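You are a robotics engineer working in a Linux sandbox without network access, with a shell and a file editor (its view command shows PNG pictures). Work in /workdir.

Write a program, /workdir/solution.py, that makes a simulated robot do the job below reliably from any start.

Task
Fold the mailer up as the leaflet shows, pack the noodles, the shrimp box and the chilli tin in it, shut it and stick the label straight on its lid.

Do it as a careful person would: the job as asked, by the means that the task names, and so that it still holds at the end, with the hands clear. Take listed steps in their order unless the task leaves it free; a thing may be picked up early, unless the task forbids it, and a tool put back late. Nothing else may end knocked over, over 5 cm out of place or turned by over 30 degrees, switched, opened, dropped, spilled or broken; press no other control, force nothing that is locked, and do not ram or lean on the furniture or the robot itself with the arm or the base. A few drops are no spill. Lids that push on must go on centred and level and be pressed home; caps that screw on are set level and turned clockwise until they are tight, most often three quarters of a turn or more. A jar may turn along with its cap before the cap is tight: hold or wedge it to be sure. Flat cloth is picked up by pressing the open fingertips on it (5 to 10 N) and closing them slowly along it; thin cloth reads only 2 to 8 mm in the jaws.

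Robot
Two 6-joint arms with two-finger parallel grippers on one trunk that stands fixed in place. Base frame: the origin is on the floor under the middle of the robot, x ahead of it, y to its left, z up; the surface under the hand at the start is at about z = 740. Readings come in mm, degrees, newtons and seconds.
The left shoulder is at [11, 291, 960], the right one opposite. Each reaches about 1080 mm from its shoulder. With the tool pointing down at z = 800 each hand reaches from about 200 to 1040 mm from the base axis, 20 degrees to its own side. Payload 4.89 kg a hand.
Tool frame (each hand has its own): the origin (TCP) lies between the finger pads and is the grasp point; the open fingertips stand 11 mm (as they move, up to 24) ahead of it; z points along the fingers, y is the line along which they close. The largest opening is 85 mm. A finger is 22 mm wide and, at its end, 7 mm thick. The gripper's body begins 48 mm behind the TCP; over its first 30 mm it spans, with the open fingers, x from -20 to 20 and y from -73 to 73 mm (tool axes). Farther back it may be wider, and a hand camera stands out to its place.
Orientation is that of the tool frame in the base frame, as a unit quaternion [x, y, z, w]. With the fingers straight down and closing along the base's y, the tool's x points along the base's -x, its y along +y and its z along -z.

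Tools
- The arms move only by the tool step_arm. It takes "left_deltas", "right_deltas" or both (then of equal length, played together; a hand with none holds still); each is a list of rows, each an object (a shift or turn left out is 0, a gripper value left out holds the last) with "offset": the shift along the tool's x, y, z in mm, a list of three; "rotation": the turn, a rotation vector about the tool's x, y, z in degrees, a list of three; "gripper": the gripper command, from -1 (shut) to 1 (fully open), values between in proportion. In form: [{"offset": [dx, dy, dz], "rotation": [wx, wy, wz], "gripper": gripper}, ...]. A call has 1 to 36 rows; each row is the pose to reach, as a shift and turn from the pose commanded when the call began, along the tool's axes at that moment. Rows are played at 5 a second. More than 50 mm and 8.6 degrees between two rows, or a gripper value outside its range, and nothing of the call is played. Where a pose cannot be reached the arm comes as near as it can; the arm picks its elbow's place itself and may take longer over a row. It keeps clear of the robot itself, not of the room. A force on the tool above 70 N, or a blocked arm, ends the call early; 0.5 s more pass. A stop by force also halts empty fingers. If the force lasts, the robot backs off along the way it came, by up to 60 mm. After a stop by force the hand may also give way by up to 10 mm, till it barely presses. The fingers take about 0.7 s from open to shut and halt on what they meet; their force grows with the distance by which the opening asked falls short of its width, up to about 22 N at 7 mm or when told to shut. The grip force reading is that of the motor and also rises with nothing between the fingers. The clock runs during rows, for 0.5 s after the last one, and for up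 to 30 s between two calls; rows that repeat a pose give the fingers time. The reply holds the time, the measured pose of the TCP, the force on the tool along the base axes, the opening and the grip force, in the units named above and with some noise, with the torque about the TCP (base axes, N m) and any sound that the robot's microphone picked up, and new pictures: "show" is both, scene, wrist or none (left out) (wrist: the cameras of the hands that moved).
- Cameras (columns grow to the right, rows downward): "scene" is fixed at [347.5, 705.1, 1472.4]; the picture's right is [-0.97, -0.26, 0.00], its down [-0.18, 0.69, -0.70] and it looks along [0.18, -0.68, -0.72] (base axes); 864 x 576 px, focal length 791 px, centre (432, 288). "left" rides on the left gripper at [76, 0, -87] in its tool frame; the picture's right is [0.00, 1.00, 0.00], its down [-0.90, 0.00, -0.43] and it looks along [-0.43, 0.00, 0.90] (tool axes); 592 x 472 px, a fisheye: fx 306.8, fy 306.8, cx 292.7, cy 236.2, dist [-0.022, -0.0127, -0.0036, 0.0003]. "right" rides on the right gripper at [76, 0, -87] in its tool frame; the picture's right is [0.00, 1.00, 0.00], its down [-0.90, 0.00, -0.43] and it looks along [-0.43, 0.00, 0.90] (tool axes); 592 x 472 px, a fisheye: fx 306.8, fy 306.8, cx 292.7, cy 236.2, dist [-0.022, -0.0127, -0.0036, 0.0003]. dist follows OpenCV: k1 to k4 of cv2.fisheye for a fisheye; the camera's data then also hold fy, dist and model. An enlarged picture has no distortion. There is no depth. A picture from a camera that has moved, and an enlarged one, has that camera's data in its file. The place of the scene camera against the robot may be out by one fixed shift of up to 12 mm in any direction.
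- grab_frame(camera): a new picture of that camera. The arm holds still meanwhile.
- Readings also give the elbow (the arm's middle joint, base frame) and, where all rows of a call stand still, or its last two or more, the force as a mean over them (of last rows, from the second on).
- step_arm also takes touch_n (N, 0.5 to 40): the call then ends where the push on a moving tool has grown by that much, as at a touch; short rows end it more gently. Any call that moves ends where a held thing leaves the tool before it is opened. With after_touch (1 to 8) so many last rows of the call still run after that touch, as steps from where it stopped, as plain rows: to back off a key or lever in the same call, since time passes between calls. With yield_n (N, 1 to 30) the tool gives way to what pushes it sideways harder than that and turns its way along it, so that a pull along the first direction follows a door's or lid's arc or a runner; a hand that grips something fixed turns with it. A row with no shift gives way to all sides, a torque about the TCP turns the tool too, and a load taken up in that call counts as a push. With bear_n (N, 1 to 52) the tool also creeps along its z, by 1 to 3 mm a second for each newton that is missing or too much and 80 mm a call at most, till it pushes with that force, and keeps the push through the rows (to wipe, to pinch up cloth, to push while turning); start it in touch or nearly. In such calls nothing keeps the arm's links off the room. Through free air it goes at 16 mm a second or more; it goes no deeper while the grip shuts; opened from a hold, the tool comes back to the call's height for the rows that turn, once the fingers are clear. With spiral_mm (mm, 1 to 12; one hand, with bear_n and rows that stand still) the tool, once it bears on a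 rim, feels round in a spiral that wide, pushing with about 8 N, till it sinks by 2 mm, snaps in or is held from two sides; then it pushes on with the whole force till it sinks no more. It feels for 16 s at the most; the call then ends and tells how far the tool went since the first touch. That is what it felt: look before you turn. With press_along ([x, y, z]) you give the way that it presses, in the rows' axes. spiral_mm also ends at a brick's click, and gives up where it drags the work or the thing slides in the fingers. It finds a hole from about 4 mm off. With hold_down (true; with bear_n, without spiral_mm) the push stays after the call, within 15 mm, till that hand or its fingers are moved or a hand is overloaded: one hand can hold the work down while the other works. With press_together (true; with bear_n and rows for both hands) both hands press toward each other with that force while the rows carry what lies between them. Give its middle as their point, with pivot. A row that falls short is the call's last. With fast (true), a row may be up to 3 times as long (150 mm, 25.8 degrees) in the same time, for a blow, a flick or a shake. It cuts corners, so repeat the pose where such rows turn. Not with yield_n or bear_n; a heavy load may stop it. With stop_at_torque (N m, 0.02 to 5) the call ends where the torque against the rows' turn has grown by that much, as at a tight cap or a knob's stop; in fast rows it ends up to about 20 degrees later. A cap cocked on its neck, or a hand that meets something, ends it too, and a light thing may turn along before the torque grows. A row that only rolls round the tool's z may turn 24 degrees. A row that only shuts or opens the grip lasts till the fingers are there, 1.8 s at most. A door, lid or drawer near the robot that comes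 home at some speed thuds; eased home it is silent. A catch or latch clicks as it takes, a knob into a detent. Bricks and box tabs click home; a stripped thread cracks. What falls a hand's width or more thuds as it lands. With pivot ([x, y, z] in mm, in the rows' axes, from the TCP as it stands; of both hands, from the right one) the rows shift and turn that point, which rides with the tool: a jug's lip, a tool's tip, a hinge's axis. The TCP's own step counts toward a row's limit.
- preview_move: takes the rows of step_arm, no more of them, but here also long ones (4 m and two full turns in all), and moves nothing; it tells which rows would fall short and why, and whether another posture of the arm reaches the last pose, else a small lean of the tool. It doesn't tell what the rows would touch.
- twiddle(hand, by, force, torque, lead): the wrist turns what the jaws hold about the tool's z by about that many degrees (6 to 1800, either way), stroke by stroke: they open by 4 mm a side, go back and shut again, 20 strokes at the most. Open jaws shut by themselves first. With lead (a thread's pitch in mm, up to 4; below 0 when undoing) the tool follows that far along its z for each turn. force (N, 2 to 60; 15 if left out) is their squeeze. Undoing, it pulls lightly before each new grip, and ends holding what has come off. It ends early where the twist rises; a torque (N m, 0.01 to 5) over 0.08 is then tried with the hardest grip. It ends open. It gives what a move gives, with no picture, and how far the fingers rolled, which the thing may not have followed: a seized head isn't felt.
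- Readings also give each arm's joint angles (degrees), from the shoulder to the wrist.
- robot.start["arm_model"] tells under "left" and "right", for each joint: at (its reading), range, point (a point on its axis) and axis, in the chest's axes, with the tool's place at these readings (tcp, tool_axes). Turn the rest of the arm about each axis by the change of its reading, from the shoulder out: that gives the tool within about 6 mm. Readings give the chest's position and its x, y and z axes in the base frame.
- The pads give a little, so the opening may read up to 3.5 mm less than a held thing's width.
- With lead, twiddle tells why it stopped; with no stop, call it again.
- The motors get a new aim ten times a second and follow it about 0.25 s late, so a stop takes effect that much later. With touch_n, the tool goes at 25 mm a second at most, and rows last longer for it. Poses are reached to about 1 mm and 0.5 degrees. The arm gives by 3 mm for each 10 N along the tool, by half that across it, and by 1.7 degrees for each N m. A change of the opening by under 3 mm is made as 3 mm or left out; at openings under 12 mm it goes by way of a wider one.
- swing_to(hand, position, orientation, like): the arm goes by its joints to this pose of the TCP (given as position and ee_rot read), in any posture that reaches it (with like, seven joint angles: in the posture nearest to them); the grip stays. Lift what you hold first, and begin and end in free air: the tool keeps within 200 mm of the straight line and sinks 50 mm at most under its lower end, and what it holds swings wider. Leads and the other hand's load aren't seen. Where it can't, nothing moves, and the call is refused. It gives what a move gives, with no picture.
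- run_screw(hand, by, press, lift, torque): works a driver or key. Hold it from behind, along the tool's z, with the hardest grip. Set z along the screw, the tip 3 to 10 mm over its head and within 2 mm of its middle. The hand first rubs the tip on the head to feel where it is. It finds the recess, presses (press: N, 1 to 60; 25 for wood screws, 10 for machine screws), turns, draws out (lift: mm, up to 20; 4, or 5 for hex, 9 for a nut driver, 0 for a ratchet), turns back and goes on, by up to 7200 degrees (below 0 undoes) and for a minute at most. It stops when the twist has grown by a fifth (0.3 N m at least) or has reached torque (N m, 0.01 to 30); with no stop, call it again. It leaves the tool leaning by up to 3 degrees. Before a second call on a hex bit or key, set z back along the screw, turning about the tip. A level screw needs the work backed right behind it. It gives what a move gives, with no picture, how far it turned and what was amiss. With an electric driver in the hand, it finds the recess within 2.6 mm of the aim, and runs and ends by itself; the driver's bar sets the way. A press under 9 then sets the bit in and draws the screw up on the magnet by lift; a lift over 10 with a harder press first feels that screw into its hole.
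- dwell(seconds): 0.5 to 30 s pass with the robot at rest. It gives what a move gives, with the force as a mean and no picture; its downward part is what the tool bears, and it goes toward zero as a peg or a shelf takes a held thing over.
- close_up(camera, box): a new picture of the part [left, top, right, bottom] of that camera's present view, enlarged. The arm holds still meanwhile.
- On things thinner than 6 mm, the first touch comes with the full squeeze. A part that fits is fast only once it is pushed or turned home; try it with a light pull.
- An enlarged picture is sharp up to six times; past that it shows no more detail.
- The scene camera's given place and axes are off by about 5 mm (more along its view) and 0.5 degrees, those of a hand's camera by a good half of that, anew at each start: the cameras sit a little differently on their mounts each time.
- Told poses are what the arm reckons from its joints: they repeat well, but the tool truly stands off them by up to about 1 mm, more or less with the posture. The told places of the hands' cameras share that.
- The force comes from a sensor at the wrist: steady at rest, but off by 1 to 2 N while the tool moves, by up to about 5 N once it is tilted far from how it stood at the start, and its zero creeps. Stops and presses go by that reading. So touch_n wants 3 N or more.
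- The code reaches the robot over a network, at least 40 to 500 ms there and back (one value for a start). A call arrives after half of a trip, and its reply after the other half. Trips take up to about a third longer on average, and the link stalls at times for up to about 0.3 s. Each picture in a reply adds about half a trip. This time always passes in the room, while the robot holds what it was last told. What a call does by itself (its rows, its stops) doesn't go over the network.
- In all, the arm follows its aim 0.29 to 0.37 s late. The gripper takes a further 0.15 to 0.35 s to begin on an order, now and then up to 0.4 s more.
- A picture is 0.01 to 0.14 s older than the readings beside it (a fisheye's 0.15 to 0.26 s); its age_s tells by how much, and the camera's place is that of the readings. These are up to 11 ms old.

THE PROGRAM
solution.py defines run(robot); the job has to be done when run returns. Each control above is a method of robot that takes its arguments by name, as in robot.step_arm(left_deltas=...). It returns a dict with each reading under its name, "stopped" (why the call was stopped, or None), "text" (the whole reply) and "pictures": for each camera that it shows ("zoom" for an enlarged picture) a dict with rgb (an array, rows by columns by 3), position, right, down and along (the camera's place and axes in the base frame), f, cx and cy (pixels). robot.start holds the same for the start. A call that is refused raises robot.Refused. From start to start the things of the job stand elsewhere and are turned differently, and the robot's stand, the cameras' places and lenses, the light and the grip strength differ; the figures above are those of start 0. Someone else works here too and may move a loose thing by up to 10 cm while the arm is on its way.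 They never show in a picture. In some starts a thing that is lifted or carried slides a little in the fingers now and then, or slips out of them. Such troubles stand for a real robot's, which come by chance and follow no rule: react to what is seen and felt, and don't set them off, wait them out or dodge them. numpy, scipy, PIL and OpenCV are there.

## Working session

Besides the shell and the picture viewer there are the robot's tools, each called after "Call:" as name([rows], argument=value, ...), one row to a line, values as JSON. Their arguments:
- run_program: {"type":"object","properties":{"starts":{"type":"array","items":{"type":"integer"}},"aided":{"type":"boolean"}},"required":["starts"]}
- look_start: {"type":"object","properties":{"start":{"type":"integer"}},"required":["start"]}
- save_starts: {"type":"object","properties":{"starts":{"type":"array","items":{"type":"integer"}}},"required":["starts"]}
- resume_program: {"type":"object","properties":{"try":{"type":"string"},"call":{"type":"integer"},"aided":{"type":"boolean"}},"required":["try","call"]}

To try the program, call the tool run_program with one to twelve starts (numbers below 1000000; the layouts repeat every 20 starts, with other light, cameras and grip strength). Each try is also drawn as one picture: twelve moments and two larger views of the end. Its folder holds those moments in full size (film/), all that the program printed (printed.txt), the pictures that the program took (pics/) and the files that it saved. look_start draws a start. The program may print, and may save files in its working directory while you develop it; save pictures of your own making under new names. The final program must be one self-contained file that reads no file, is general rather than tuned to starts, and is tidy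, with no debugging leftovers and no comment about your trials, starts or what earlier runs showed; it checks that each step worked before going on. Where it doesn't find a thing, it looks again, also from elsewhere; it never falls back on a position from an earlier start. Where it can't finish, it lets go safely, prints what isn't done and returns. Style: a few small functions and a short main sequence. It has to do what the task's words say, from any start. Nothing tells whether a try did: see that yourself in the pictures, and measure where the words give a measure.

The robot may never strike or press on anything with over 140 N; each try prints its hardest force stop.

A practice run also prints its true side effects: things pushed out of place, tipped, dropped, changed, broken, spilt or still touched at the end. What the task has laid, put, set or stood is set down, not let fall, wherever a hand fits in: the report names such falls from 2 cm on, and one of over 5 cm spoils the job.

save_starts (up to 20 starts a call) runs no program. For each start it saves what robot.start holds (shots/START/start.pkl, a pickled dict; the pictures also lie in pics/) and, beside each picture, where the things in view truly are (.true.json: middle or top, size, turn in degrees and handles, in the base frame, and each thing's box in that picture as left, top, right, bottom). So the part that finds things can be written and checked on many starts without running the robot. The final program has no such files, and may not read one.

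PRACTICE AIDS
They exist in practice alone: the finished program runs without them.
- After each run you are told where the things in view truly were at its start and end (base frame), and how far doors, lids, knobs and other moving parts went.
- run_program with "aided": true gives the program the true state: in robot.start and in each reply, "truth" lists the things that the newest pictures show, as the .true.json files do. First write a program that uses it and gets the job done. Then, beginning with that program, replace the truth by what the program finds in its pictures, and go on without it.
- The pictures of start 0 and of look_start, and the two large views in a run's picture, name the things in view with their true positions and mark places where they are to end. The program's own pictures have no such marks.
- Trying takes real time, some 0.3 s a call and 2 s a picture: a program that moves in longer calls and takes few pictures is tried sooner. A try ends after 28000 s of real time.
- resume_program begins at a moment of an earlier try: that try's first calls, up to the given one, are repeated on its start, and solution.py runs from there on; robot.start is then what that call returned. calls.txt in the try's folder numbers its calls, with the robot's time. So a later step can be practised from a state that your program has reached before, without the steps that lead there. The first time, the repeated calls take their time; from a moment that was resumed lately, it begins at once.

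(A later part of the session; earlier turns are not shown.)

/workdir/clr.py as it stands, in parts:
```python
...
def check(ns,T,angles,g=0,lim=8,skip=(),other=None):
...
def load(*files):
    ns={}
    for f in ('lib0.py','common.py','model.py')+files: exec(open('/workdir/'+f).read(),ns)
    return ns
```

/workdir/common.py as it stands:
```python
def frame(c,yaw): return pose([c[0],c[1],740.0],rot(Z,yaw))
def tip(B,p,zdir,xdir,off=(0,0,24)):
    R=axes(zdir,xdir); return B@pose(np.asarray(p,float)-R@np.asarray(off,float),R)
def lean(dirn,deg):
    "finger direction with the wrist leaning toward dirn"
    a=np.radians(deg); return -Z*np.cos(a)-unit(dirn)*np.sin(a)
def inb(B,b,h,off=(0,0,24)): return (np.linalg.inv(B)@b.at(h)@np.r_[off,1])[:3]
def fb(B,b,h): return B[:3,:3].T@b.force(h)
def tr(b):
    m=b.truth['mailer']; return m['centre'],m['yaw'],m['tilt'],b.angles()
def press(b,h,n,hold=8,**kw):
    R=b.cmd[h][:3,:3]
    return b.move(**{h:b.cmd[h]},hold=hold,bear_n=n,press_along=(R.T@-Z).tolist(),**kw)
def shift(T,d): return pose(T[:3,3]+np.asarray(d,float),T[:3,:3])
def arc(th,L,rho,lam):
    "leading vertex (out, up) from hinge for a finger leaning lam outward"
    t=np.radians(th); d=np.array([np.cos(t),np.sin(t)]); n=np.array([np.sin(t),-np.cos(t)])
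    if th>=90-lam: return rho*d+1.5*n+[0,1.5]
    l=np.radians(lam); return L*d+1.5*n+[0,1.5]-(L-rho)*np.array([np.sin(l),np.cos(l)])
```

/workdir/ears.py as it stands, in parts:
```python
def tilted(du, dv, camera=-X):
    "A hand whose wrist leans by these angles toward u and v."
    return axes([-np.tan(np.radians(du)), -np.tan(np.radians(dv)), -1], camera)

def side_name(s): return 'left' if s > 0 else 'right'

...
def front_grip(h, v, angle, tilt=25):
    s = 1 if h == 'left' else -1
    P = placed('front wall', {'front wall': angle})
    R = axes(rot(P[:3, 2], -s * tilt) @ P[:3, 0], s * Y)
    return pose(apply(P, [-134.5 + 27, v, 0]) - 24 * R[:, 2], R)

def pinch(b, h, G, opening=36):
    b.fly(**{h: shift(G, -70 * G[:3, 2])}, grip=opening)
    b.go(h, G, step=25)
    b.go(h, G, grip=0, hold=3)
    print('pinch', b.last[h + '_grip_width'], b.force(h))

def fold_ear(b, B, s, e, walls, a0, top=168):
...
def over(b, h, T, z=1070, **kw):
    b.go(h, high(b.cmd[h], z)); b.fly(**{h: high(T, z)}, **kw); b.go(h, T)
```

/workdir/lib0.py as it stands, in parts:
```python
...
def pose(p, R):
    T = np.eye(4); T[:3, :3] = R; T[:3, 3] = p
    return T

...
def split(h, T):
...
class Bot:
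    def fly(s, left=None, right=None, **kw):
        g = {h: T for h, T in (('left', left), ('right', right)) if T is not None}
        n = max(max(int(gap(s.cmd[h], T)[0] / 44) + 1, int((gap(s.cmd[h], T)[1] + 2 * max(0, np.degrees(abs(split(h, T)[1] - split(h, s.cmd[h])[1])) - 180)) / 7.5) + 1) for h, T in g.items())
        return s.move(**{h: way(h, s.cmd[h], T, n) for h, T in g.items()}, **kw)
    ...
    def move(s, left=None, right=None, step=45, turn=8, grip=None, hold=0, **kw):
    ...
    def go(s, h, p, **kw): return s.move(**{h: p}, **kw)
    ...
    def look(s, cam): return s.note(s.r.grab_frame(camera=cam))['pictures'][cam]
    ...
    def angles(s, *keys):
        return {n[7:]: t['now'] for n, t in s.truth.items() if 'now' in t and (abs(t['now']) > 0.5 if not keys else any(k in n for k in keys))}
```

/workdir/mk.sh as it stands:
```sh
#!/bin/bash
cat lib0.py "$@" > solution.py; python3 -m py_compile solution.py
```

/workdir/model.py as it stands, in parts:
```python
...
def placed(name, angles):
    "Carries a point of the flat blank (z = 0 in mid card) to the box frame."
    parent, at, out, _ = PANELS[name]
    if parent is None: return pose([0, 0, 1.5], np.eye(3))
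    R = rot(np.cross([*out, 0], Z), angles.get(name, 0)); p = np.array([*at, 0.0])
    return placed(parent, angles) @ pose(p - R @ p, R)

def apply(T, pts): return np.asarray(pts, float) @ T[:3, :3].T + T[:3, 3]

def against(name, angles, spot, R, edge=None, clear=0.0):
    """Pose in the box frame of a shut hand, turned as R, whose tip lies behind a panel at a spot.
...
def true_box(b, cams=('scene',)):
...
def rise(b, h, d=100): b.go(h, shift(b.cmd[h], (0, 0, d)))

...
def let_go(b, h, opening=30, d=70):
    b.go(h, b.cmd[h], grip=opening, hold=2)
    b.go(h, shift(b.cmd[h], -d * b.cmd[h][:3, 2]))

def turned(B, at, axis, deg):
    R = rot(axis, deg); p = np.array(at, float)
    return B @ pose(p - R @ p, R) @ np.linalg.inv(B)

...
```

Call:
resume_program(try="023_start0", call=106, aided=true)

```text
start 0: the program ran to its end; ended at 243 s after 32 calls; force stops 0; side effects: kit box front is still touched; kit box right inner is still touched; picture: runs/025_start0/film.png
truly, at the start (base frame, mm): mailer middle [443.0, -2.0, 741.0], turned -93.0 degrees; noodles middle [568.0, -365.0, 758.0], turned -83.0 degrees; mailer inside top [447.0, -2.0, 743.0], turned -93.0 degrees; shrimp box middle [480.0, -368.0, 758.0], turned -88.0 degrees; chilli tin middle [393.0, -381.0, 758.0], turned -85.0 degrees; label middle [519.0, 289.0, 815.0], turned -57.0 degrees; mailer left lid wing middle [644.0, 101.0, 741.0], turned to 0.0 degrees (shut 90.0, open 0.0); mailer lid middle [637.0, -14.0, 741.0], turned to -0.0 degrees (shut 90.0, open 0.0); mailer tuck flap middle [730.0, -19.0, 741.0], turned to -0.0 degrees (shut 90.0, open 0.0); mailer left back ear middle [547.0, 115.0, 741.0], turned to 0.0 degrees (shut 90.0, open 0.0); mailer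 back wall middle [541.0, -8.0, 741.0], turned to -0.0 degrees (shut 90.0, open 0.0); mailer right lid wing middle [630.0, -128.0, 741.0], turned to 0.0 degrees (shut 90.0, open 0.0); goods board middle [480.0, -373.0, 745.0], turned -85.0 degrees; mailer right back ear middle [532.0, -130.0, 741.0], turned to 0.0 degrees (shut 90.0, open 0.0); mailer left outer wall middle [451.0, 133.0, 741.0], turned to 0.0 degrees (shut 90.0, open 0.0); mailer left wall top middle [453.0, 172.0, 741.0], turned to 0.0 degrees (shut 90.0, open 0.0)
truly, at the end (base frame, mm): mailer middle [408.0, -4.0, 741.0], turned -92.0 degrees; noodles middle [568.0, -365.0, 758.0], turned -83.0 degrees; mailer inside top [412.0, -4.0, 743.0], turned -92.0 degrees; shrimp box middle [480.0, -368.0, 758.0], turned -88.0 degrees; chilli tin middle [393.0, -381.0, 758.0], turned -85.0 degrees; label middle [519.0, 289.0, 815.0], turned -57.0 degrees; mailer right outer wall middle [404.0, -104.0, 778.0], turned to 86.8 degrees (shut 90.0, open 0.0); mailer right inner wall middle [405.0, -75.0, 795.0], turned to 90.9 degrees (shut 90.0, open 0.0); mailer right wall top middle [404.0, -104.0, 817.0], turned to 44.7 degrees (shut 90.0, open 0.0); mailer right front ear middle [369.0, -98.0, 778.0], turned to 89.2 degrees (shut 90.0, open 0.0); mailer right back ear middle [443.0, -101.0, 780.0], turned to 88.9 degrees (shut 90.0, open 0.0); mailer left front ear middle [341.0, 120.0, 776.0], turned to -17.2 degrees (shut 90.0, open 0.0); mailer front wall middle [345.0, -1.0, 778.0], turned to 87.8 degrees (shut 90.0, open 0.0); mailer left outer wall middle [413.0, 131.0, 742.0], turned to 0.2 degrees (shut 90.0, open 0.0); mailer back wall middle [474.0, -6.0, 778.0], turned to 82.2 degrees (shut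 90.0, open 0.0); mailer right lid wing middle [481.0, -121.0, 874.0], turned to 1.4 degrees (shut 90.0, open 0.0)
truly, parts that move: mailer left lid wing turns from 90 (shut) to 0 (open) degrees: 0 at the start, 0 to 0.2 on the way, 0.2 at the end; mailer lid turns from 90 (shut) to 0 (open) degrees: -0 at the start, -0 to 1.3 on the way, 1.1 at the end; mailer tuck flap turns from 90 (shut) to 0 (open) degrees: -0 at the start, -0 to -0 on the way, -0 at the end; mailer left back ear turns from 90 (shut) to 0 (open) degrees: 0 at the start, -5 to 0 on the way, -3.9 at the end; mailer back wall turns from 90 (shut) to 0 (open) degrees: -0 at the start, -0 to 90.5 on the way, 82.2 at the end; mailer right lid wing turns from 90 (shut) to 0 (open) degrees: 0 at the start, 0 to 3.6 on the way, 1.4 at the end; mailer right back ear turns from 90 (shut) to 0 (open) degrees: 0 at the start, 0 to 95.4 on the way, 88.9 at the end; mailer left outer wall turns from 90 (shut) to 0 (open) degrees: 0 at the start, 0 to 0.3 on the way, 0.2 at the end
90 [] 85.2 [ -4.3 -83.6  92.5] [-0.4 -1.2  1.6] [-2.6  1.4  5.2] {'front wall': 88.2, 'lid wing': 1.4, 'back wall': 79.4, 'inner wall': 21.3, 'front ear': 90.0, 'wall top': 64.5, 'outer wall': 90.3, 'back ear': 95.4}
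135 [] 85.2 [ -4.9 -96.1  53.3] [-0.3  1.1  2.5] [-2.7  1.5  5.1] {'front wall': 88.1, 'lid wing': 1.4, 'back wall': 79.5, 'inner wall': 70.6, 'front ear': 89.5, 'wall top': 62.7, 'outer wall': 89.4, 'back ear': 92.1}
centre [] 85.2 [ -4.1 -94.7  52.8] [-0.5  0.3  1.8] [-2.6  1.5  5.4] {'front wall': 88.1, 'lid wing': 1.4, 'back wall': 79.6, 'inner wall': 70.2, 'front ear': 89.4, 'wall top': 62.8, 'outer wall': 88.0, 'back ear': 89.1}
30 [] 31.6 [ -4.6 -92.5  51.9] [-0.9  4.3  0.2] [-0.6 -6.1  4.3] {'front wall': 87.5, 'lid wing': 1.4, 'back wall': 80.2, 'inner wall': 106.2, 'front ear': 89.5, 'wall top': 54.7, 'outer wall': 89.3, 'back ear': 89.4}
shut [] 9.2 [ -4.3 -95.2  51.4] [ 1.1 -1.5  0.1] [-2.1  0.3  4.3] {'front wall': 87.6, 'lid wing': 1.4, 'back wall': 81.4, 'inner wall': 121.2, 'front ear': 89.9, 'wall top': 58.3, 'outer wall': 90.4, 'back ear': 90.0}
3 [] 9.2 [ -4.2 -94.8  51.3] [-0.1 -3.7  5.1] [-2.2  0.9  4.4] {'front wall': 87.6, 'lid wing': 1.4, 'back wall': 81.8, 'inner wall': 120.4, 'front ear': 89.9, 'wall top': 59.2, 'outer wall': 90.3, 'back ear': 90.0}
6 [] 9.2 [ -4.2 -94.9  51.2] [-2.8 -2.8 13.5] [-1.4  1.   4.3] {'front wall': 87.6, 'lid wing': 1.4, 'back wall': 81.9, 'inner wall': 119.7, 'front ear': 89.9, 'wall top': 60.0, 'outer wall': 90.3, 'back ear': 90.0}
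9 [] 9.2 [ -4.1 -94.9  51.1] [-4.7 -3.8 21.7] [-0.9  0.8  4. ] {'front wall': 87.6, 'lid wing': 1.4, 'back wall': 82.1, 'inner wall': 118.9, 'front ear': 89.9, 'wall top': 60.8, 'outer wall': 90.3, 'back ear': 90.0}
12 [] 9.2 [ -4.  -94.9  48.7] [-4.1 -4.3 23.7] [-0.9  1.3  3.9] {'front wall': 87.6, 'lid wing': 1.4, 'back wall': 82.2, 'inner wall': 118.3, 'front ear': 89.9, 'wall top': 61.4, 'outer wall': 90.3, 'back ear': 90.0}
open [] 85.2 [ -4.1 -94.6  49.2] [-0.7  0.2  0.6] [-1.7  0.9  4.4] {'front wall': 87.8, 'lid wing': 1.4, 'back wall': 82.2, 'inner wall': 90.9, 'front ear': 89.2, 'wall top': 44.7, 'outer wall': 86.8, 'back ear': 88.9}
```

```bash
cd /workdir && sed -n 106,122p runs/025_start0/calls.txt | tr '\n' ';'; cat > exp.py <<'E'
def run(robot):
    b=Bot(robot); s=-1; h='right'
    B=frame((407.3,-3.9),-1.8)
    def show(t):
        r=b.last['text']; snd=[l for l in r.split('\n') if 'sound' in l.lower() or 'click' in l]
        b.look('right'); b.look('scene'); print(t, snd, b.last['right_grip_width'], inb(B,b,h,(0,0,24)), fb(B, b, 'right'), B[:3,:3].T@b.last['right_torque']*10, {k.replace('right ',''): v for k, v in b.angles().items() if 'wall' in k and 'left' not in k})
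    R=tilted(-30,0)
    C=lambda z: B@pose(np.array([28,s*94.7,z])-24*R[:,2],R)
    b.go(h,b.cmd[h],grip=20,hold=3); show('20')
    b.go(h,C(35),hold=2); show('lean')
    b.go(h,C(10),touch_n=10,step=2); show('touch')
    b.go(h,b.cmd[h],grip=0,hold=3); show('shut')
    b.go(h,shift(b.cmd[h],-3*Z),hold=3); show('more')
    b.go(h,b.cmd[h],grip=40,hold=3); show('open')
    rise(b,h,40); show('up')
E
./mk.sh common.py model.py ears.py side.py exp.py
```

```text
106 210.6 s step_arm;107 211.6 s step_arm;108 213.5 s step_arm;109 217.0 s step_arm;110 217.3 s grab_frame;111 217.7 s grab_frame;112 219.7 s step_arm;113 220.1 s grab_frame;114 220.5 s grab_frame;115 222.1 s step_arm;116 222.4 s grab_frame;117 222.8 s grab_frame;118 225.6 s step_arm;119 225.9 s grab_frame;120 226.3 s grab_frame;121 228.7 s step_arm;122 229.0 s grab_frame;
```

Call:
resume_program(try="025_start0", call=115, aided=true)

```text
start 0: the program ran to its end; ended at 244 s after 21 calls; force stops 0; side effects: kit box front is still touched; kit box right inner is still touched; picture: runs/026_start0/film.png
truly, at the start (base frame, mm): mailer middle [443.0, -2.0, 741.0], turned -93.0 degrees; noodles middle [568.0, -365.0, 758.0], turned -83.0 degrees; mailer inside top [447.0, -2.0, 743.0], turned -93.0 degrees; shrimp box middle [480.0, -368.0, 758.0], turned -88.0 degrees; chilli tin middle [393.0, -381.0, 758.0], turned -85.0 degrees; label middle [519.0, 289.0, 815.0], turned -57.0 degrees; mailer left lid wing middle [644.0, 101.0, 741.0], turned to 0.0 degrees (shut 90.0, open 0.0); mailer lid middle [637.0, -14.0, 741.0], turned to -0.0 degrees (shut 90.0, open 0.0); mailer tuck flap middle [730.0, -19.0, 741.0], turned to -0.0 degrees (shut 90.0, open 0.0); mailer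 left back ear middle [547.0, 115.0, 741.0], turned to 0.0 degrees (shut 90.0, open 0.0); mailer back wall middle [541.0, -8.0, 741.0], turned to -0.0 degrees (shut 90.0, open 0.0); mailer right lid wing middle [630.0, -128.0, 741.0], turned to 0.0 degrees (shut 90.0, open 0.0); goods board middle [480.0, -373.0, 745.0], turned -85.0 degrees; mailer right back ear middle [532.0, -130.0, 741.0], turned to 0.0 degrees (shut 90.0, open 0.0); mailer left outer wall middle [451.0, 133.0, 741.0], turned to 0.0 degrees (shut 90.0, open 0.0); mailer left wall top middle [453.0, 172.0, 741.0], turned to 0.0 degrees (shut 90.0, open 0.0)
truly, at the end (base frame, mm): mailer middle [409.0, -6.0, 742.0], turned -92.0 degrees; noodles middle [568.0, -365.0, 758.0], turned -83.0 degrees; mailer inside top [413.0, -6.0, 743.0], turned -92.0 degrees; shrimp box middle [480.0, -368.0, 758.0], turned -88.0 degrees; chilli tin middle [393.0, -381.0, 758.0], turned -85.0 degrees; label middle [519.0, 289.0, 815.0], turned -57.0 degrees; mailer right wall top middle [405.0, -104.0, 817.0], turned to 45.0 degrees (shut 90.0, open 0.0); mailer right inner wall middle [406.0, -79.0, 792.0], turned to 96.7 degrees (shut 90.0, open 0.0); mailer right outer wall middle [405.0, -105.0, 778.0], turned to 87.7 degrees (shut 90.0, open 0.0); mailer right back ear middle [444.0, -102.0, 780.0], turned to 89.1 degrees (shut 90.0, open 0.0); mailer left front ear middle [342.0, 118.0, 776.0], turned to -17.2 degrees (shut 90.0, open 0.0); mailer right front ear middle [370.0, -100.0, 778.0], turned to 89.3 degrees (shut 90.0, open 0.0); mailer front wall middle [346.0, -3.0, 778.0], turned to 87.4 degrees (shut 90.0, open 0.0); mailer right lid wing middle [483.0, -123.0, 874.0], turned to 1.4 degrees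 (shut 90.0, open 0.0); mailer left outer wall middle [413.0, 129.0, 742.0], turned to 0.2 degrees (shut 90.0, open 0.0); mailer back wall middle [475.0, -8.0, 778.0], turned to 82.2 degrees (shut 90.0, open 0.0)
truly, parts that move: mailer left lid wing turns from 90 (shut) to 0 (open) degrees: 0 at the start, 0 to 0.2 on the way, 0.2 at the end; mailer lid turns from 90 (shut) to 0 (open) degrees: -0 at the start, -0 to -0 on the way, -0 at the end; mailer tuck flap turns from 90 (shut) to 0 (open) degrees: -0 at the start, -0 to -0 on the way, -0 at the end; mailer left back ear turns from 90 (shut) to 0 (open) degrees: 0 at the start, -3.9 to 0 on the way, -3.9 at the end; mailer back wall turns from 90 (shut) to 0 (open) degrees: -0 at the start, -0 to 82.3 on the way, 82.2 at the end; mailer right lid wing turns from 90 (shut) to 0 (open) degrees: 0 at the start, 0 to 1.5 on the way, 1.4 at the end; mailer right back ear turns from 90 (shut) to 0 (open) degrees: 0 at the start, 0 to 95.4 on the way, 89.1 at the end; mailer left outer wall turns from 90 (shut) to 0 (open) degrees: 0 at the start, 0 to 0.3 on the way, 0.2 at the end
20 [] 21.6 [ -5.  -92.6  28. ] [-1.2  6.3  0.3] [ 1.3 -1.2 -1. ] {'outer wall': 89.6, 'wall top': 54.5, 'inner wall': 111.7, 'front wall': 87.3, 'back wall': 80.5}
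  stopped: stopped in row 1 (right hand): the held thing left the tool; the commanded pose is now the
lean [] 20.4 [  0.4 -92.7  28.6] [-1.6  2.9  1.3] [ 1.  -1.3 -0.1] {'outer wall': 89.6, 'wall top': 55.7, 'inner wall': 111.9, 'front wall': 87.1, 'back wall': 81.1}
touch [] 20.0 [ 21.3 -94.1  18.1] [-1.7  0.1  2.2] [ 1.4 -1.3  0.5] {'outer wall': 90.0, 'wall top': 55.4, 'inner wall': 116.7, 'front wall': 87.3, 'back wall': 81.8}
shut [] 9.2 [ 21.3 -95.1  17.8] [-1.3 -4.6  5. ] [-0.3  3.7  0.8] {'outer wall': 90.3, 'wall top': 59.3, 'inner wall': 120.3, 'front wall': 87.4, 'back wall': 82.0}
more [] 9.2 [ 21.4 -95.   17.7] [ 0.9 -3.8  5.6] [-0.9 -4.4 -0.3] {'outer wall': 90.3, 'wall top': 60.3, 'inner wall': 119.3, 'front wall': 87.4, 'back wall': 82.2}
open [] 40.4 [ 21.3 -96.   18. ] [-1.3 -0.4  1.8] [ 0.4 -1.5  0.2] {'outer wall': 90.3, 'wall top': 57.4, 'inner wall': 107.7, 'front wall': 87.4, 'back wall': 82.3}
up [] 40.4 [ 21.2 -94.2  54.8] [-1.4  0.4  0.2] [ 1.  -2.   0.1] {'outer wall': 87.7, 'wall top': 45.0, 'inner wall': 96.7, 'front wall': 87.4, 'back wall': 82.2}
```

```bash
cd /workdir && sed -n 115,130p runs/026_start0/calls.txt | tr '\n' ';'; ls runs/026_start0/pics | grep png | tr '\n' ' '; python3 - <<'E'
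import cv2,glob,numpy as np
f=sorted(glob.glob('/workdir/runs/026_start0/pics/*right.png'))
g=sorted(glob.glob('/workdir/runs/026_start0/pics/*scene.png'))
a=np.hstack([cv2.imread(f[i]) for i in (2,6)])
s=cv2.resize(cv2.imread(g[2])[60:360,380:750],None,fx=1.6,fy=1.573)[:472,:592]
cv2.imwrite('/workdir/tmp/a.png',np.hstack([a,s]))
E
```

```text
115 222.1 s step_arm;116 225.4 s step_arm;117 225.7 s grab_frame;118 226.1 s grab_frame;119 227.6 s step_arm;120 227.9 s grab_frame;121 228.3 s grab_frame;122 231.8 s step_arm;123 232.1 s grab_frame;124 232.4 s grab_frame;125 234.7 s step_arm;126 234.9 s grab_frame;127 235.3 s grab_frame;128 237.2 s step_arm;129 237.4 s grab_frame;130 237.9 s grab_frame;152_right.png 153_scene.png 155_right.png 156_scene.png 158_right.png 159_scene.png 161_right.png 162_scene.png 164_right.png 165_scene.png 167_right.png 168_scene.png 170_right.png 171_scene.png 
```

View /workdir/tmp/a.png

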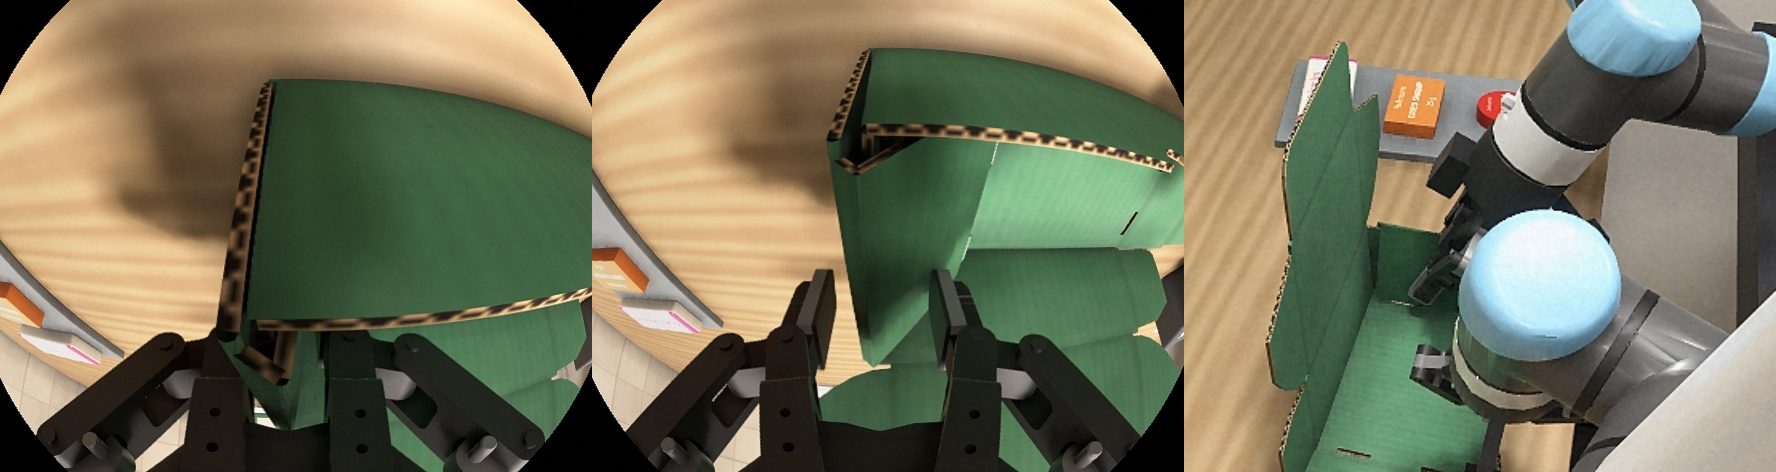

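```bash
cd /workdir && cat > exp.py <<'E'
def run(robot):
    b=Bot(robot); s=-1; h='right'
    B=frame((407.3,-3.9),-1.8)
    def show(t):
        r=b.last['text']; snd=[l for l in r.split('\n') if 'sound' in l.lower() or 'click' in l]
        b.look('scene'); print(t, snd, b.last['right_grip_width'], inb(B,b,h,(0,0,24)), fb(B, b, 'right'), B[:3,:3].T@b.last['right_torque']*10, {k.replace('right ',''): v for k, v in b.angles().items() if 'wall' in k and 'left' not in k})
    C=b.cmd[h]
    for d in (4,8,12,16):
        b.go(h,shift(C,-d*Z),hold=3,step=2); show(d)
    b.go(h,b.cmd[h],grip=0,hold=3); show('shut')
    b.go(h,b.cmd[h],grip=40,hold=3); show('open')
    rise(b,h,50); show('up')
E
./mk.sh common.py model.py ears.py side.py exp.py
```

```text
(no output)
```

Call:
resume_program(try="026_start0", call=122, aided=true)

```text
start 0: the program ran to its end; ended at 249 s after 14 calls; force stops 0; side effects: kit box front is still touched; kit box right inner is still touched; picture: runs/027_start0/film.png
truly, at the start (base frame, mm): mailer middle [443.0, -2.0, 741.0], turned -93.0 degrees; noodles middle [568.0, -365.0, 758.0], turned -83.0 degrees; mailer inside top [447.0, -2.0, 743.0], turned -93.0 degrees; shrimp box middle [480.0, -368.0, 758.0], turned -88.0 degrees; chilli tin middle [393.0, -381.0, 758.0], turned -85.0 degrees; label middle [519.0, 289.0, 815.0], turned -57.0 degrees; mailer left lid wing middle [644.0, 101.0, 741.0], turned to 0.0 degrees (shut 90.0, open 0.0); mailer lid middle [637.0, -14.0, 741.0], turned to -0.0 degrees (shut 90.0, open 0.0); mailer tuck flap middle [730.0, -19.0, 741.0], turned to -0.0 degrees (shut 90.0, open 0.0); mailer left back ear middle [547.0, 115.0, 741.0], turned to 0.0 degrees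 (shut 90.0, open 0.0); mailer back wall middle [541.0, -8.0, 741.0], turned to -0.0 degrees (shut 90.0, open 0.0); mailer right lid wing middle [630.0, -128.0, 741.0], turned to 0.0 degrees (shut 90.0, open 0.0); goods board middle [480.0, -373.0, 745.0], turned -85.0 degrees; mailer right back ear middle [532.0, -130.0, 741.0], turned to 0.0 degrees (shut 90.0, open 0.0); mailer left outer wall middle [451.0, 133.0, 741.0], turned to 0.0 degrees (shut 90.0, open 0.0); mailer left wall top middle [453.0, 172.0, 741.0], turned to 0.0 degrees (shut 90.0, open 0.0)
truly, at the end (base frame, mm): mailer middle [409.0, -6.0, 742.0], turned -92.0 degrees; noodles middle [568.0, -365.0, 758.0], turned -83.0 degrees; mailer inside top [413.0, -6.0, 743.0], turned -92.0 degrees; shrimp box middle [480.0, -368.0, 758.0], turned -88.0 degrees; chilli tin middle [393.0, -381.0, 758.0], turned -85.0 degrees; label middle [519.0, 289.0, 815.0], turned -57.0 degrees; mailer right wall top middle [405.0, -104.0, 817.0], turned to 53.3 degrees (shut 90.0, open 0.0); mailer right inner wall middle [406.0, -79.0, 790.0], turned to 91.5 degrees (shut 90.0, open 0.0); mailer right outer wall middle [405.0, -105.0, 778.0], turned to 87.8 degrees (shut 90.0, open 0.0); mailer right back ear middle [444.0, -102.0, 780.0], turned to 89.1 degrees (shut 90.0, open 0.0); mailer right front ear middle [370.0, -100.0, 778.0], turned to 89.3 degrees (shut 90.0, open 0.0); mailer left front ear middle [342.0, 118.0, 776.0], turned to -17.2 degrees (shut 90.0, open 0.0); mailer front wall middle [346.0, -3.0, 778.0], turned to 87.4 degrees (shut 90.0, open 0.0); mailer right lid wing middle [482.0, -122.0, 874.0], turned to 1.4 degrees (shut 90.0, open 0.0); mailer left outer wall middle [413.0, 129.0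, 742.0], turned to 0.2 degrees (shut 90.0, open 0.0); mailer back wall middle [475.0, -8.0, 778.0], turned to 82.7 degrees (shut 90.0, open 0.0)
truly, parts that move: mailer left lid wing turns from 90 (shut) to 0 (open) degrees: 0 at the start, 0 to 0 on the way, 0 at the end; mailer lid turns from 90 (shut) to 0 (open) degrees: -0 at the start, -0 to -0 on the way, -0 at the end; mailer tuck flap turns from 90 (shut) to 0 (open) degrees: -0 at the start, -0 to -0 on the way, -0 at the end; mailer left back ear turns from 90 (shut) to 0 (open) degrees: 0 at the start, 0 to 0 on the way, 0 at the end; mailer back wall turns from 90 (shut) to 0 (open) degrees: -0 at the start, -0 to 83 on the way, 82.7 at the end; mailer right lid wing turns from 90 (shut) to 0 (open) degrees: 0 at the start, 0 to 1.4 on the way, 1.4 at the end; mailer right back ear turns from 90 (shut) to 0 (open) degrees: 0 at the start, 0 to 90.4 on the way, 89.1 at the end; mailer left outer wall turns from 90 (shut) to 0 (open) degrees: 0 at the start, 0 to 0.2 on the way, 0.2 at the end
4 [] 20.0 [ 21.2 -93.6  17.3] [-2.3 -1.1  9.1] [1.4 0.2 0.6] {'inner wall': 112.6, 'outer wall': 89.8, 'wall top': 59.6, 'front wall': 87.3, 'back wall': 82.1}
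8 [] 20.0 [ 20.8 -93.7  15.6] [-3.2  1.1 16.2] [0.2 2.1 0. ] {'inner wall': 100.0, 'outer wall': 89.4, 'wall top': 72.6, 'front wall': 87.3, 'back wall': 82.6}
12 [] 19.6 [ 20.6 -93.5  15.1] [-3.7 -0.5 26.2] [0.4 4.7 0.2] {'inner wall': 98.5, 'outer wall': 89.4, 'wall top': 74.1, 'front wall': 87.3, 'back wall': 82.8}
16 [] 19.6 [ 20.5 -93.   14.6] [-3.7 -1.4 34.3] [0.7 6.9 0.5] {'inner wall': 97.7, 'outer wall': 89.4, 'wall top': 74.7, 'front wall': 87.2, 'back wall': 83.0}
shut [] 16.8 [ 20.2 -92.9  14.6] [-3.9 -1.2 35.5] [ 1.   9.9 -0.1] {'inner wall': 100.4, 'outer wall': 89.5, 'wall top': 73.0, 'front wall': 87.2, 'back wall': 83.0}
open [] 40.8 [ 20.  -95.5  16.2] [-0.6 -0.3  2. ] [ 0.9 -0.7  0.3] {'inner wall': 99.7, 'outer wall': 90.3, 'wall top': 65.7, 'front wall': 87.5, 'back wall': 82.8}
up [] 40.8 [ 21.1 -93.8  51. ] [-1.   0.7  0.2] [ 0.4 -1.7  0. ] {'inner wall': 91.6, 'outer wall': 87.8, 'wall top': 53.3, 'front wall': 87.4, 'back wall': 82.7}
```

```bash
cd /workdir && cat > exp.py <<'E'
def run(robot):
    b=Bot(robot); s=-1; h='right'
    B=frame((407.3,-3.9),-1.8)
    def show(t):
        r=b.last['text']; snd=[l for l in r.split('\n') if 'sound' in l.lower() or 'click' in l]
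        b.look('scene'); print(t, snd, b.last['right_grip_width'], inb(B,b,h,(0,0,24)), fb(B, b, 'right'), fb(B,b,'left'), {k.replace('right ',''): v for k, v in b.angles().items() if 'wall' in k and 'left' not in k})
    C=b.cmd[h]
    b.go('left',shift(B@front_grip('left',60,92,30),-1*Z),hold=2); show('front')
    b.go(h,shift(C,-8*Z),hold=3,step=2); show(8)
    b.go(h,b.cmd[h],grip=0,hold=3); show('shut')
    for d in (12,16,20):
        b.go(h,shift(C,-d*Z),hold=3,step=2); show(d)
    b.go(h,b.cmd[h],grip=40,hold=3); show('open')
    rise(b,h,50); show('up')
E
./mk.sh common.py model.py ears.py side.py exp.py
```

```text
(no output)
```

Call:
resume_program(try="026_start0", call=122, aided=true)

```text
start 0: the program ran to its end; ended at 251 s after 16 calls; force stops 0; side effects: kit box front is still touched; picture: runs/028_start0/film.png
truly, at the start (base frame, mm): mailer middle [443.0, -2.0, 741.0], turned -93.0 degrees; noodles middle [568.0, -365.0, 758.0], turned -83.0 degrees; mailer inside top [447.0, -2.0, 743.0], turned -93.0 degrees; shrimp box middle [480.0, -368.0, 758.0], turned -88.0 degrees; chilli tin middle [393.0, -381.0, 758.0], turned -85.0 degrees; label middle [519.0, 289.0, 815.0], turned -57.0 degrees; mailer left lid wing middle [644.0, 101.0, 741.0], turned to 0.0 degrees (shut 90.0, open 0.0); mailer lid middle [637.0, -14.0, 741.0], turned to -0.0 degrees (shut 90.0, open 0.0); mailer tuck flap middle [730.0, -19.0, 741.0], turned to -0.0 degrees (shut 90.0, open 0.0); mailer left back ear middle [547.0, 115.0, 741.0], turned to 0.0 degrees (shut 90.0, open 0.0); mailer back wall middle [541.0, -8.0, 741.0], turned to -0.0 degrees (shut 90.0, open 0.0); mailer right lid wing middle [630.0, -128.0, 741.0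], turned to 0.0 degrees (shut 90.0, open 0.0); goods board middle [480.0, -373.0, 745.0], turned -85.0 degrees; mailer right back ear middle [532.0, -130.0, 741.0], turned to 0.0 degrees (shut 90.0, open 0.0); mailer left outer wall middle [451.0, 133.0, 741.0], turned to 0.0 degrees (shut 90.0, open 0.0); mailer left wall top middle [453.0, 172.0, 741.0], turned to 0.0 degrees (shut 90.0, open 0.0)
truly, at the end (base frame, mm): mailer middle [409.0, -3.0, 741.0], turned -92.0 degrees; noodles middle [568.0, -365.0, 758.0], turned -83.0 degrees; mailer inside top [413.0, -3.0, 743.0], turned -92.0 degrees; shrimp box middle [480.0, -368.0, 758.0], turned -88.0 degrees; chilli tin middle [393.0, -381.0, 758.0], turned -85.0 degrees; label middle [519.0, 289.0, 815.0], turned -57.0 degrees; mailer right wall top middle [406.0, -99.0, 815.0], turned to 89.8 degrees (shut 90.0, open 0.0); mailer right inner wall middle [406.0, -95.0, 779.0], turned to 89.6 degrees (shut 90.0, open 0.0); mailer right outer wall middle [406.0, -102.0, 778.0], turned to 89.6 degrees (shut 90.0, open 0.0); mailer right back ear middle [441.0, -99.0, 778.0], turned to 89.5 degrees (shut 90.0, open 0.0); mailer right front ear middle [373.0, -98.0, 776.0], turned to 89.6 degrees (shut 90.0, open 0.0); mailer left front ear middle [343.0, 120.0, 777.0], turned to -17.2 degrees (shut 90.0, open 0.0); mailer front wall middle [348.0, -2.0, 778.0], turned to 91.1 degrees (shut 90.0, open 0.0); mailer right lid wing middle [471.0, -120.0, 875.0], turned to 1.4 degrees (shut 90.0, open 0.0); mailer left outer wall middle [412.0, 132.0, 742.0], turned to 0.2 degrees (shut 90.0, open 0.0); mailer back wall middle [471.0, -5.0, 778.0], turned to 87.9 degrees (shut 90.0, open 0.0)
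truly, parts that move: mailer left lid wing turns from 90 (shut) to 0 (open) degrees: 0 at the start, 0 to 0 on the way, 0 at the end; mailer lid turns from 90 (shut) to 0 (open) degrees: -0 at the start, -0 to -0 on the way, -0 at the end; mailer tuck flap turns from 90 (shut) to 0 (open) degrees: -0 at the start, -0 to -0 on the way, -0 at the end; mailer left back ear turns from 90 (shut) to 0 (open) degrees: 0 at the start, 0 to 0 on the way, 0 at the end; mailer back wall turns from 90 (shut) to 0 (open) degrees: -0 at the start, -0 to 87.9 on the way, 87.9 at the end; mailer right lid wing turns from 90 (shut) to 0 (open) degrees: 0 at the start, 0 to 1.4 on the way, 1.4 at the end; mailer right back ear turns from 90 (shut) to 0 (open) degrees: 0 at the start, 0 to 89.9 on the way, 89.5 at the end; mailer left outer wall turns from 90 (shut) to 0 (open) degrees: 0 at the start, 0 to 0.2 on the way, 0.2 at the end
front [] 20.0 [ 20.9 -93.7  18.1] [-2.8  1.7  1.6] [ 0.8 -4.   1.6] {'inner wall': 116.8, 'outer wall': 90.0, 'wall top': 55.5, 'front wall': 91.0, 'back wall': 81.8}
8 [] 20.0 [ 20.4 -93.3  16.3] [-6.2  0.4 18.2] [ 0.9 -4.   1.4] {'inner wall': 107.6, 'outer wall': 89.7, 'wall top': 64.8, 'front wall': 91.0, 'back wall': 82.4}
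shut [] 9.6 [ 20.5 -95.5  15.4] [-5.1 -3.3 16.7] [-1.3 -2.9  1.7] {'inner wall': 110.7, 'outer wall': 90.0, 'wall top': 69.3, 'front wall': 91.0, 'back wall': 82.8}
12 [] 9.6 [ 21.  -94.6  15.4] [-3.6 -1.  21.2] [-2.  -0.2  1.9] {'inner wall': 107.9, 'outer wall': 89.9, 'wall top': 72.2, 'front wall': 91.1, 'back wall': 83.1}
16 ['heard: click, click'] 9.6 [ 21.  -94.3  14.3] [-2.  -2.6 30.9] [-2.1 -0.4  2.5] {'inner wall': 99.4, 'outer wall': 89.7, 'wall top': 80.9, 'front wall': 91.0, 'back wall': 83.6}
20 [] 9.6 [ 20.9 -94.4  13. ] [-4.8 -4.  43.1] [-1.  -1.9  1.2] {'inner wall': 90.7, 'outer wall': 89.7, 'wall top': 89.7, 'front wall': 91.1, 'back wall': 87.8}
open [] 40.8 [ 19.9 -94.6  13.8] [-0.8 -0.4  1.3] [-1.   0.6  2.2] {'inner wall': 89.6, 'outer wall': 89.7, 'wall top': 89.8, 'front wall': 91.1, 'back wall': 87.8}
up [] 40.8 [ 21.3 -94.2  48.2] [-1.  -0.1 -0.3] [-1.1  0.5  2.2] {'inner wall': 89.6, 'outer wall': 89.6, 'wall top': 89.8, 'front wall': 91.1, 'back wall': 87.9}
```

```bash
cd /workdir
cat > side.py <<'E'
def side_angles(s, a, phi):
    n = side_name(s)
    return {n + ' outer wall': a, n + ' wall top': phi / 2, n + ' inner wall': phi / 2}

def tipped(deg): return turned(np.eye(4), (61.3, 0, 0), Y, deg)

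def side_pose(s, a, tilt=0, clear=0.0):
    "The shut hand under the side panel while the box is tipped back by tilt."
    T = tipped(tilt); R = tilted(0, s * np.interp(a, [60, 90], [42, 30]))
    u = np.interp(a, [15, 80], [-36, -10]); w = np.interp(a, [0, 60], [220, 226])
    return T @ against(side_name(s) + ' inner wall', side_angles(s, a, 0), (u, s * w), T[:3, :3].T @ R, (u, s * 251), clear)

def roll_pose(s, a, phi, clear=0.0):
    "The open hand, its inner finger behind the inner wall."
    R = tilted(np.interp(phi, [30, 135], [0, -30]), s * np.interp(a + phi, [40, 90, 150], [25, 20, 0]))
    P = placed(side_name(s) + ' inner wall', side_angles(s, a, phi)); n = P[:3, 2]
    p = apply(P, [np.interp(phi, [30, 135], [-5, 5]), s * (178.3 + 52), -1.5 - clear])
    corners = np.array([[x, -s * y, 11] for x in (-11, 11) for y in (42.5, 49.5)]) @ R.T
    return pose(p - corners[np.argmax(corners @ n)] * [0, 1, 1] - 11 * R[0, 2] * X, R)

def nudge_lid(b, B, s):
    h = side_name(s); R = tilted(10, s * 50)
    at = lambda t, v=138: B @ against(h + ' lid wing', {'back wall': t}, (205, s * v), R)
    b.fly(**{h: at(93, 230)})
    b.go(h, [at(58, 230), at(58)] + [at(t) for t in np.linspace(66, 93, 6)] + [at(85), at(77), at(77, 240)])

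def raise_side(b, B, s, grip):
    h, g = side_name(s), side_name(-s)
    at = lambda *a: B @ side_pose(s, *a)
    S = at(0, 30, 5); A = shift(S, -45 * S[:3, 2])
    b.fly(**{h: shift(A, 60 * Z)}, grip=0)
    b.go(g, [B @ tipped(t) @ grip for t in range(0, 31, 5)])
    b.go(h, [A, S], step=25)
    k = np.linspace(0, 1, 9)[1:]
    b.move(**{g: [shift(B @ tipped(30 * (1 - x)) @ grip, -x * Z) for x in k], h: [at(21 * x, 30 * (1 - x)) for x in k]})
    b.go(h, [at(a) for a in np.linspace(21, 90, 12)] + [at(a, 0, (90 - a) / 3) for a in np.linspace(80, 40, 5)])
    b.go(h, shift(b.cmd[h], B[:3, :3] @ [0, s * 30, 0]))

def roll_side(b, B, s):
    h, g = side_name(s), side_name(-s)
    at = lambda *a: B @ roll_pose(s, *a)
    b.fly(**{h: at(38, 0, 30)}, grip=85)
    R = tilted(-30, 0); C = B @ pose(np.array([22, s * 94.7, 21]) - 24 * R[:, 2], R)
    b.go(h, [at(a, 0) for a in (40, 55, 70, 80, 90)] + [at(90, p) for p in range(15, 136, 15)] + [C]); show(b, B, 'rolled')
    b.go(h, C, grip=0, hold=2); show(b, B, 'shut')
    b.go(g, shift(B @ front_grip(g, -s * 45, 92, 30), -Z))
    r = press(b, h, 45, hold=10); show(b, B, 'press'); print(r.get('heard'), r['stopped'])
    b.go(h, shift(b.at(h), Z), grip=40, hold=2); rise(b, h, 80); show(b, B, 'up')

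def show(b, B, t, cams=('scene',)):
    snd = [l for l in b.last['text'].split('\n') if 'heard' in l]; b.truth = {}
    for c in cams: b.look(c)
    sh = lambda k: ''.join(w[0] for w in k.split()[:-1]).upper() + k.split()[-1]
    print(t, *snd, 'L', inb(B, b, 'left'), fb(B, b, 'left'), 'R', inb(B, b, 'right'), fb(B, b, 'right'), ' '.join(f'{sh(k)}={v}' for k, v in b.angles().items()))
E
cat > exp.py <<'E'
def run(robot):
    b=Bot(robot)
    B=true_box(b,('left','right','scene')); A={'front wall':81.7,**b.angles()}
    G=B@front_grip('left',45,A['front wall'],30); over(b,'left',shift(G,-70*G[:3,2])); pinch(b,'left',G)
    W={'front wall':88,'back wall':80}
    for s in (-1,1):
        h,g=side_name(s),side_name(-s)
        grip=front_grip(g,-45*s,W['front wall'],30)
        if s>0:
            pinch(b,g,B@front_grip(g,-45*s,91,30)); let_go(b,h)
            B=shift(B,(0,-100,0))
        b.go(g,shift(B@grip,-Z),step=20)
        fold_ear(b,B,s,1,W,-6); fold_ear(b,B,s,-1,W,-20)
        raise_side(b,B,s,grip)
        if s<0: nudge_lid(b,B,s)
        show(b,B,'raised')
        roll_side(b,B,s)
        W={'front wall':89,'back wall':91}
    let_go(b,'right'); true_box(b,('left','right','scene'))
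E
sed -i 's/; print(fb(B, b, .right.), fb(B, b, .left.)); b.look(.scene.); print(b.angles())$//' ears.py; tail -22 ears.py
./mk.sh common.py model.py ears.py side.py exp.py
python3 - <<'E'
import clr, numpy as np
ns=clr.load('ears.py','side.py'); globals().update(ns)
W={'front wall':88,'back wall':80,'right front ear':92,'right back ear':92}
G=front_grip('left',45,88,30)
for a,phi in [(35,0),(50,0),(70,0),(90,0)]+[(90,p) for p in range(15,141,15)]:
    T=roll_pose(-1,a,phi)
    c=clr.check(ns,T,{**W,**side_angles(-1,a,phi)},85,skip=['right inner wall'],other=(G,3),lim=10)
    print(a,phi,apply(T,[0,0,11]),apply(T,[0,0,24]),c.replace('right ',''))
E
```

```text
    R = axes(rot(P[:3, 2], -s * tilt) @ P[:3, 0], s * Y)
    return pose(apply(P, [-134.5 + 27, v, 0]) - 24 * R[:, 2], R)

def pinch(b, h, G, opening=36):
    b.fly(**{h: shift(G, -70 * G[:3, 2])}, grip=opening)
    b.go(h, G, step=25)
    b.go(h, G, grip=0, hold=3)
    print('pinch', b.last[h + '_grip_width'], b.force(h))

def fold_ear(b, B, s, e, walls, a0, top=168):
    h = side_name(s); at = lambda t, c=0: B @ ear_pose(s, e, walls, t, c)[1]
    S = at(min(a0, 0), 8)
    b.fly(**{h: shift(S, -90 * S[:3, 2] + 30 * Z)}, grip=0)
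    b.go(h, [shift(S, -60 * S[:3, 2]), S], step=30)
    b.go(h, [at(t) for t in np.linspace(min(a0, 0), top, 19)], hold=2)
    b.go(h, [at(t, (top - t) / 10) for t in np.arange(top - 15, 104, -15)])
    rise(b, h, 90)

def high(T, z): return pose([T[0, 3], T[1, 3], max(z, T[2, 3])], T[:3, :3])

def over(b, h, T, z=1070, **kw):
    b.go(h, high(b.cmd[h], z)); b.fly(**{h: high(T, z)}, **kw); b.go(h, T)
35 0 [  -5.  -252.1   55.1] [  -5.  -246.6   43.3] 
50 0 [  -5.  -229.5   81.6] [  -5.  -224.2   69.7] 
70 0 [  -5.  -190.7  106.6] [  -5.  -185.8   94.5] 
90 0 [  -5.  -146.2  116.7] [  -5.  -141.8  104.5] 
90 15 [  -5.  -133.1  119.3] [  -5.  -129.7  106.8] 
90 30 [  -5.  -120.4  118.5] [  -5.  -118.2  105.7] 
90 45 [  -3.6 -109.2  115.4] [  -2.6 -108.1  102.5] 
90 60 [ -2.1 -99.9 109.6] [ -0.2 -99.9  96.7] 
90 75 [ -0.7 -93.6  97.5] [  2.2 -93.6  84.8] 
90 90 [  0.7 -83.8  84.3] [  4.5 -83.8  71.9] 
90 105 [  2.1 -84.5  70.9] [  6.9 -84.5  58.8] 
90 120 [  3.6 -88.9  58.2] [  9.2 -88.9  46.5] 
90 135 [  5.  -96.4  47.1] [ 11.5 -96.4  35.8] link/wall top:7 link/inner wall:7
```

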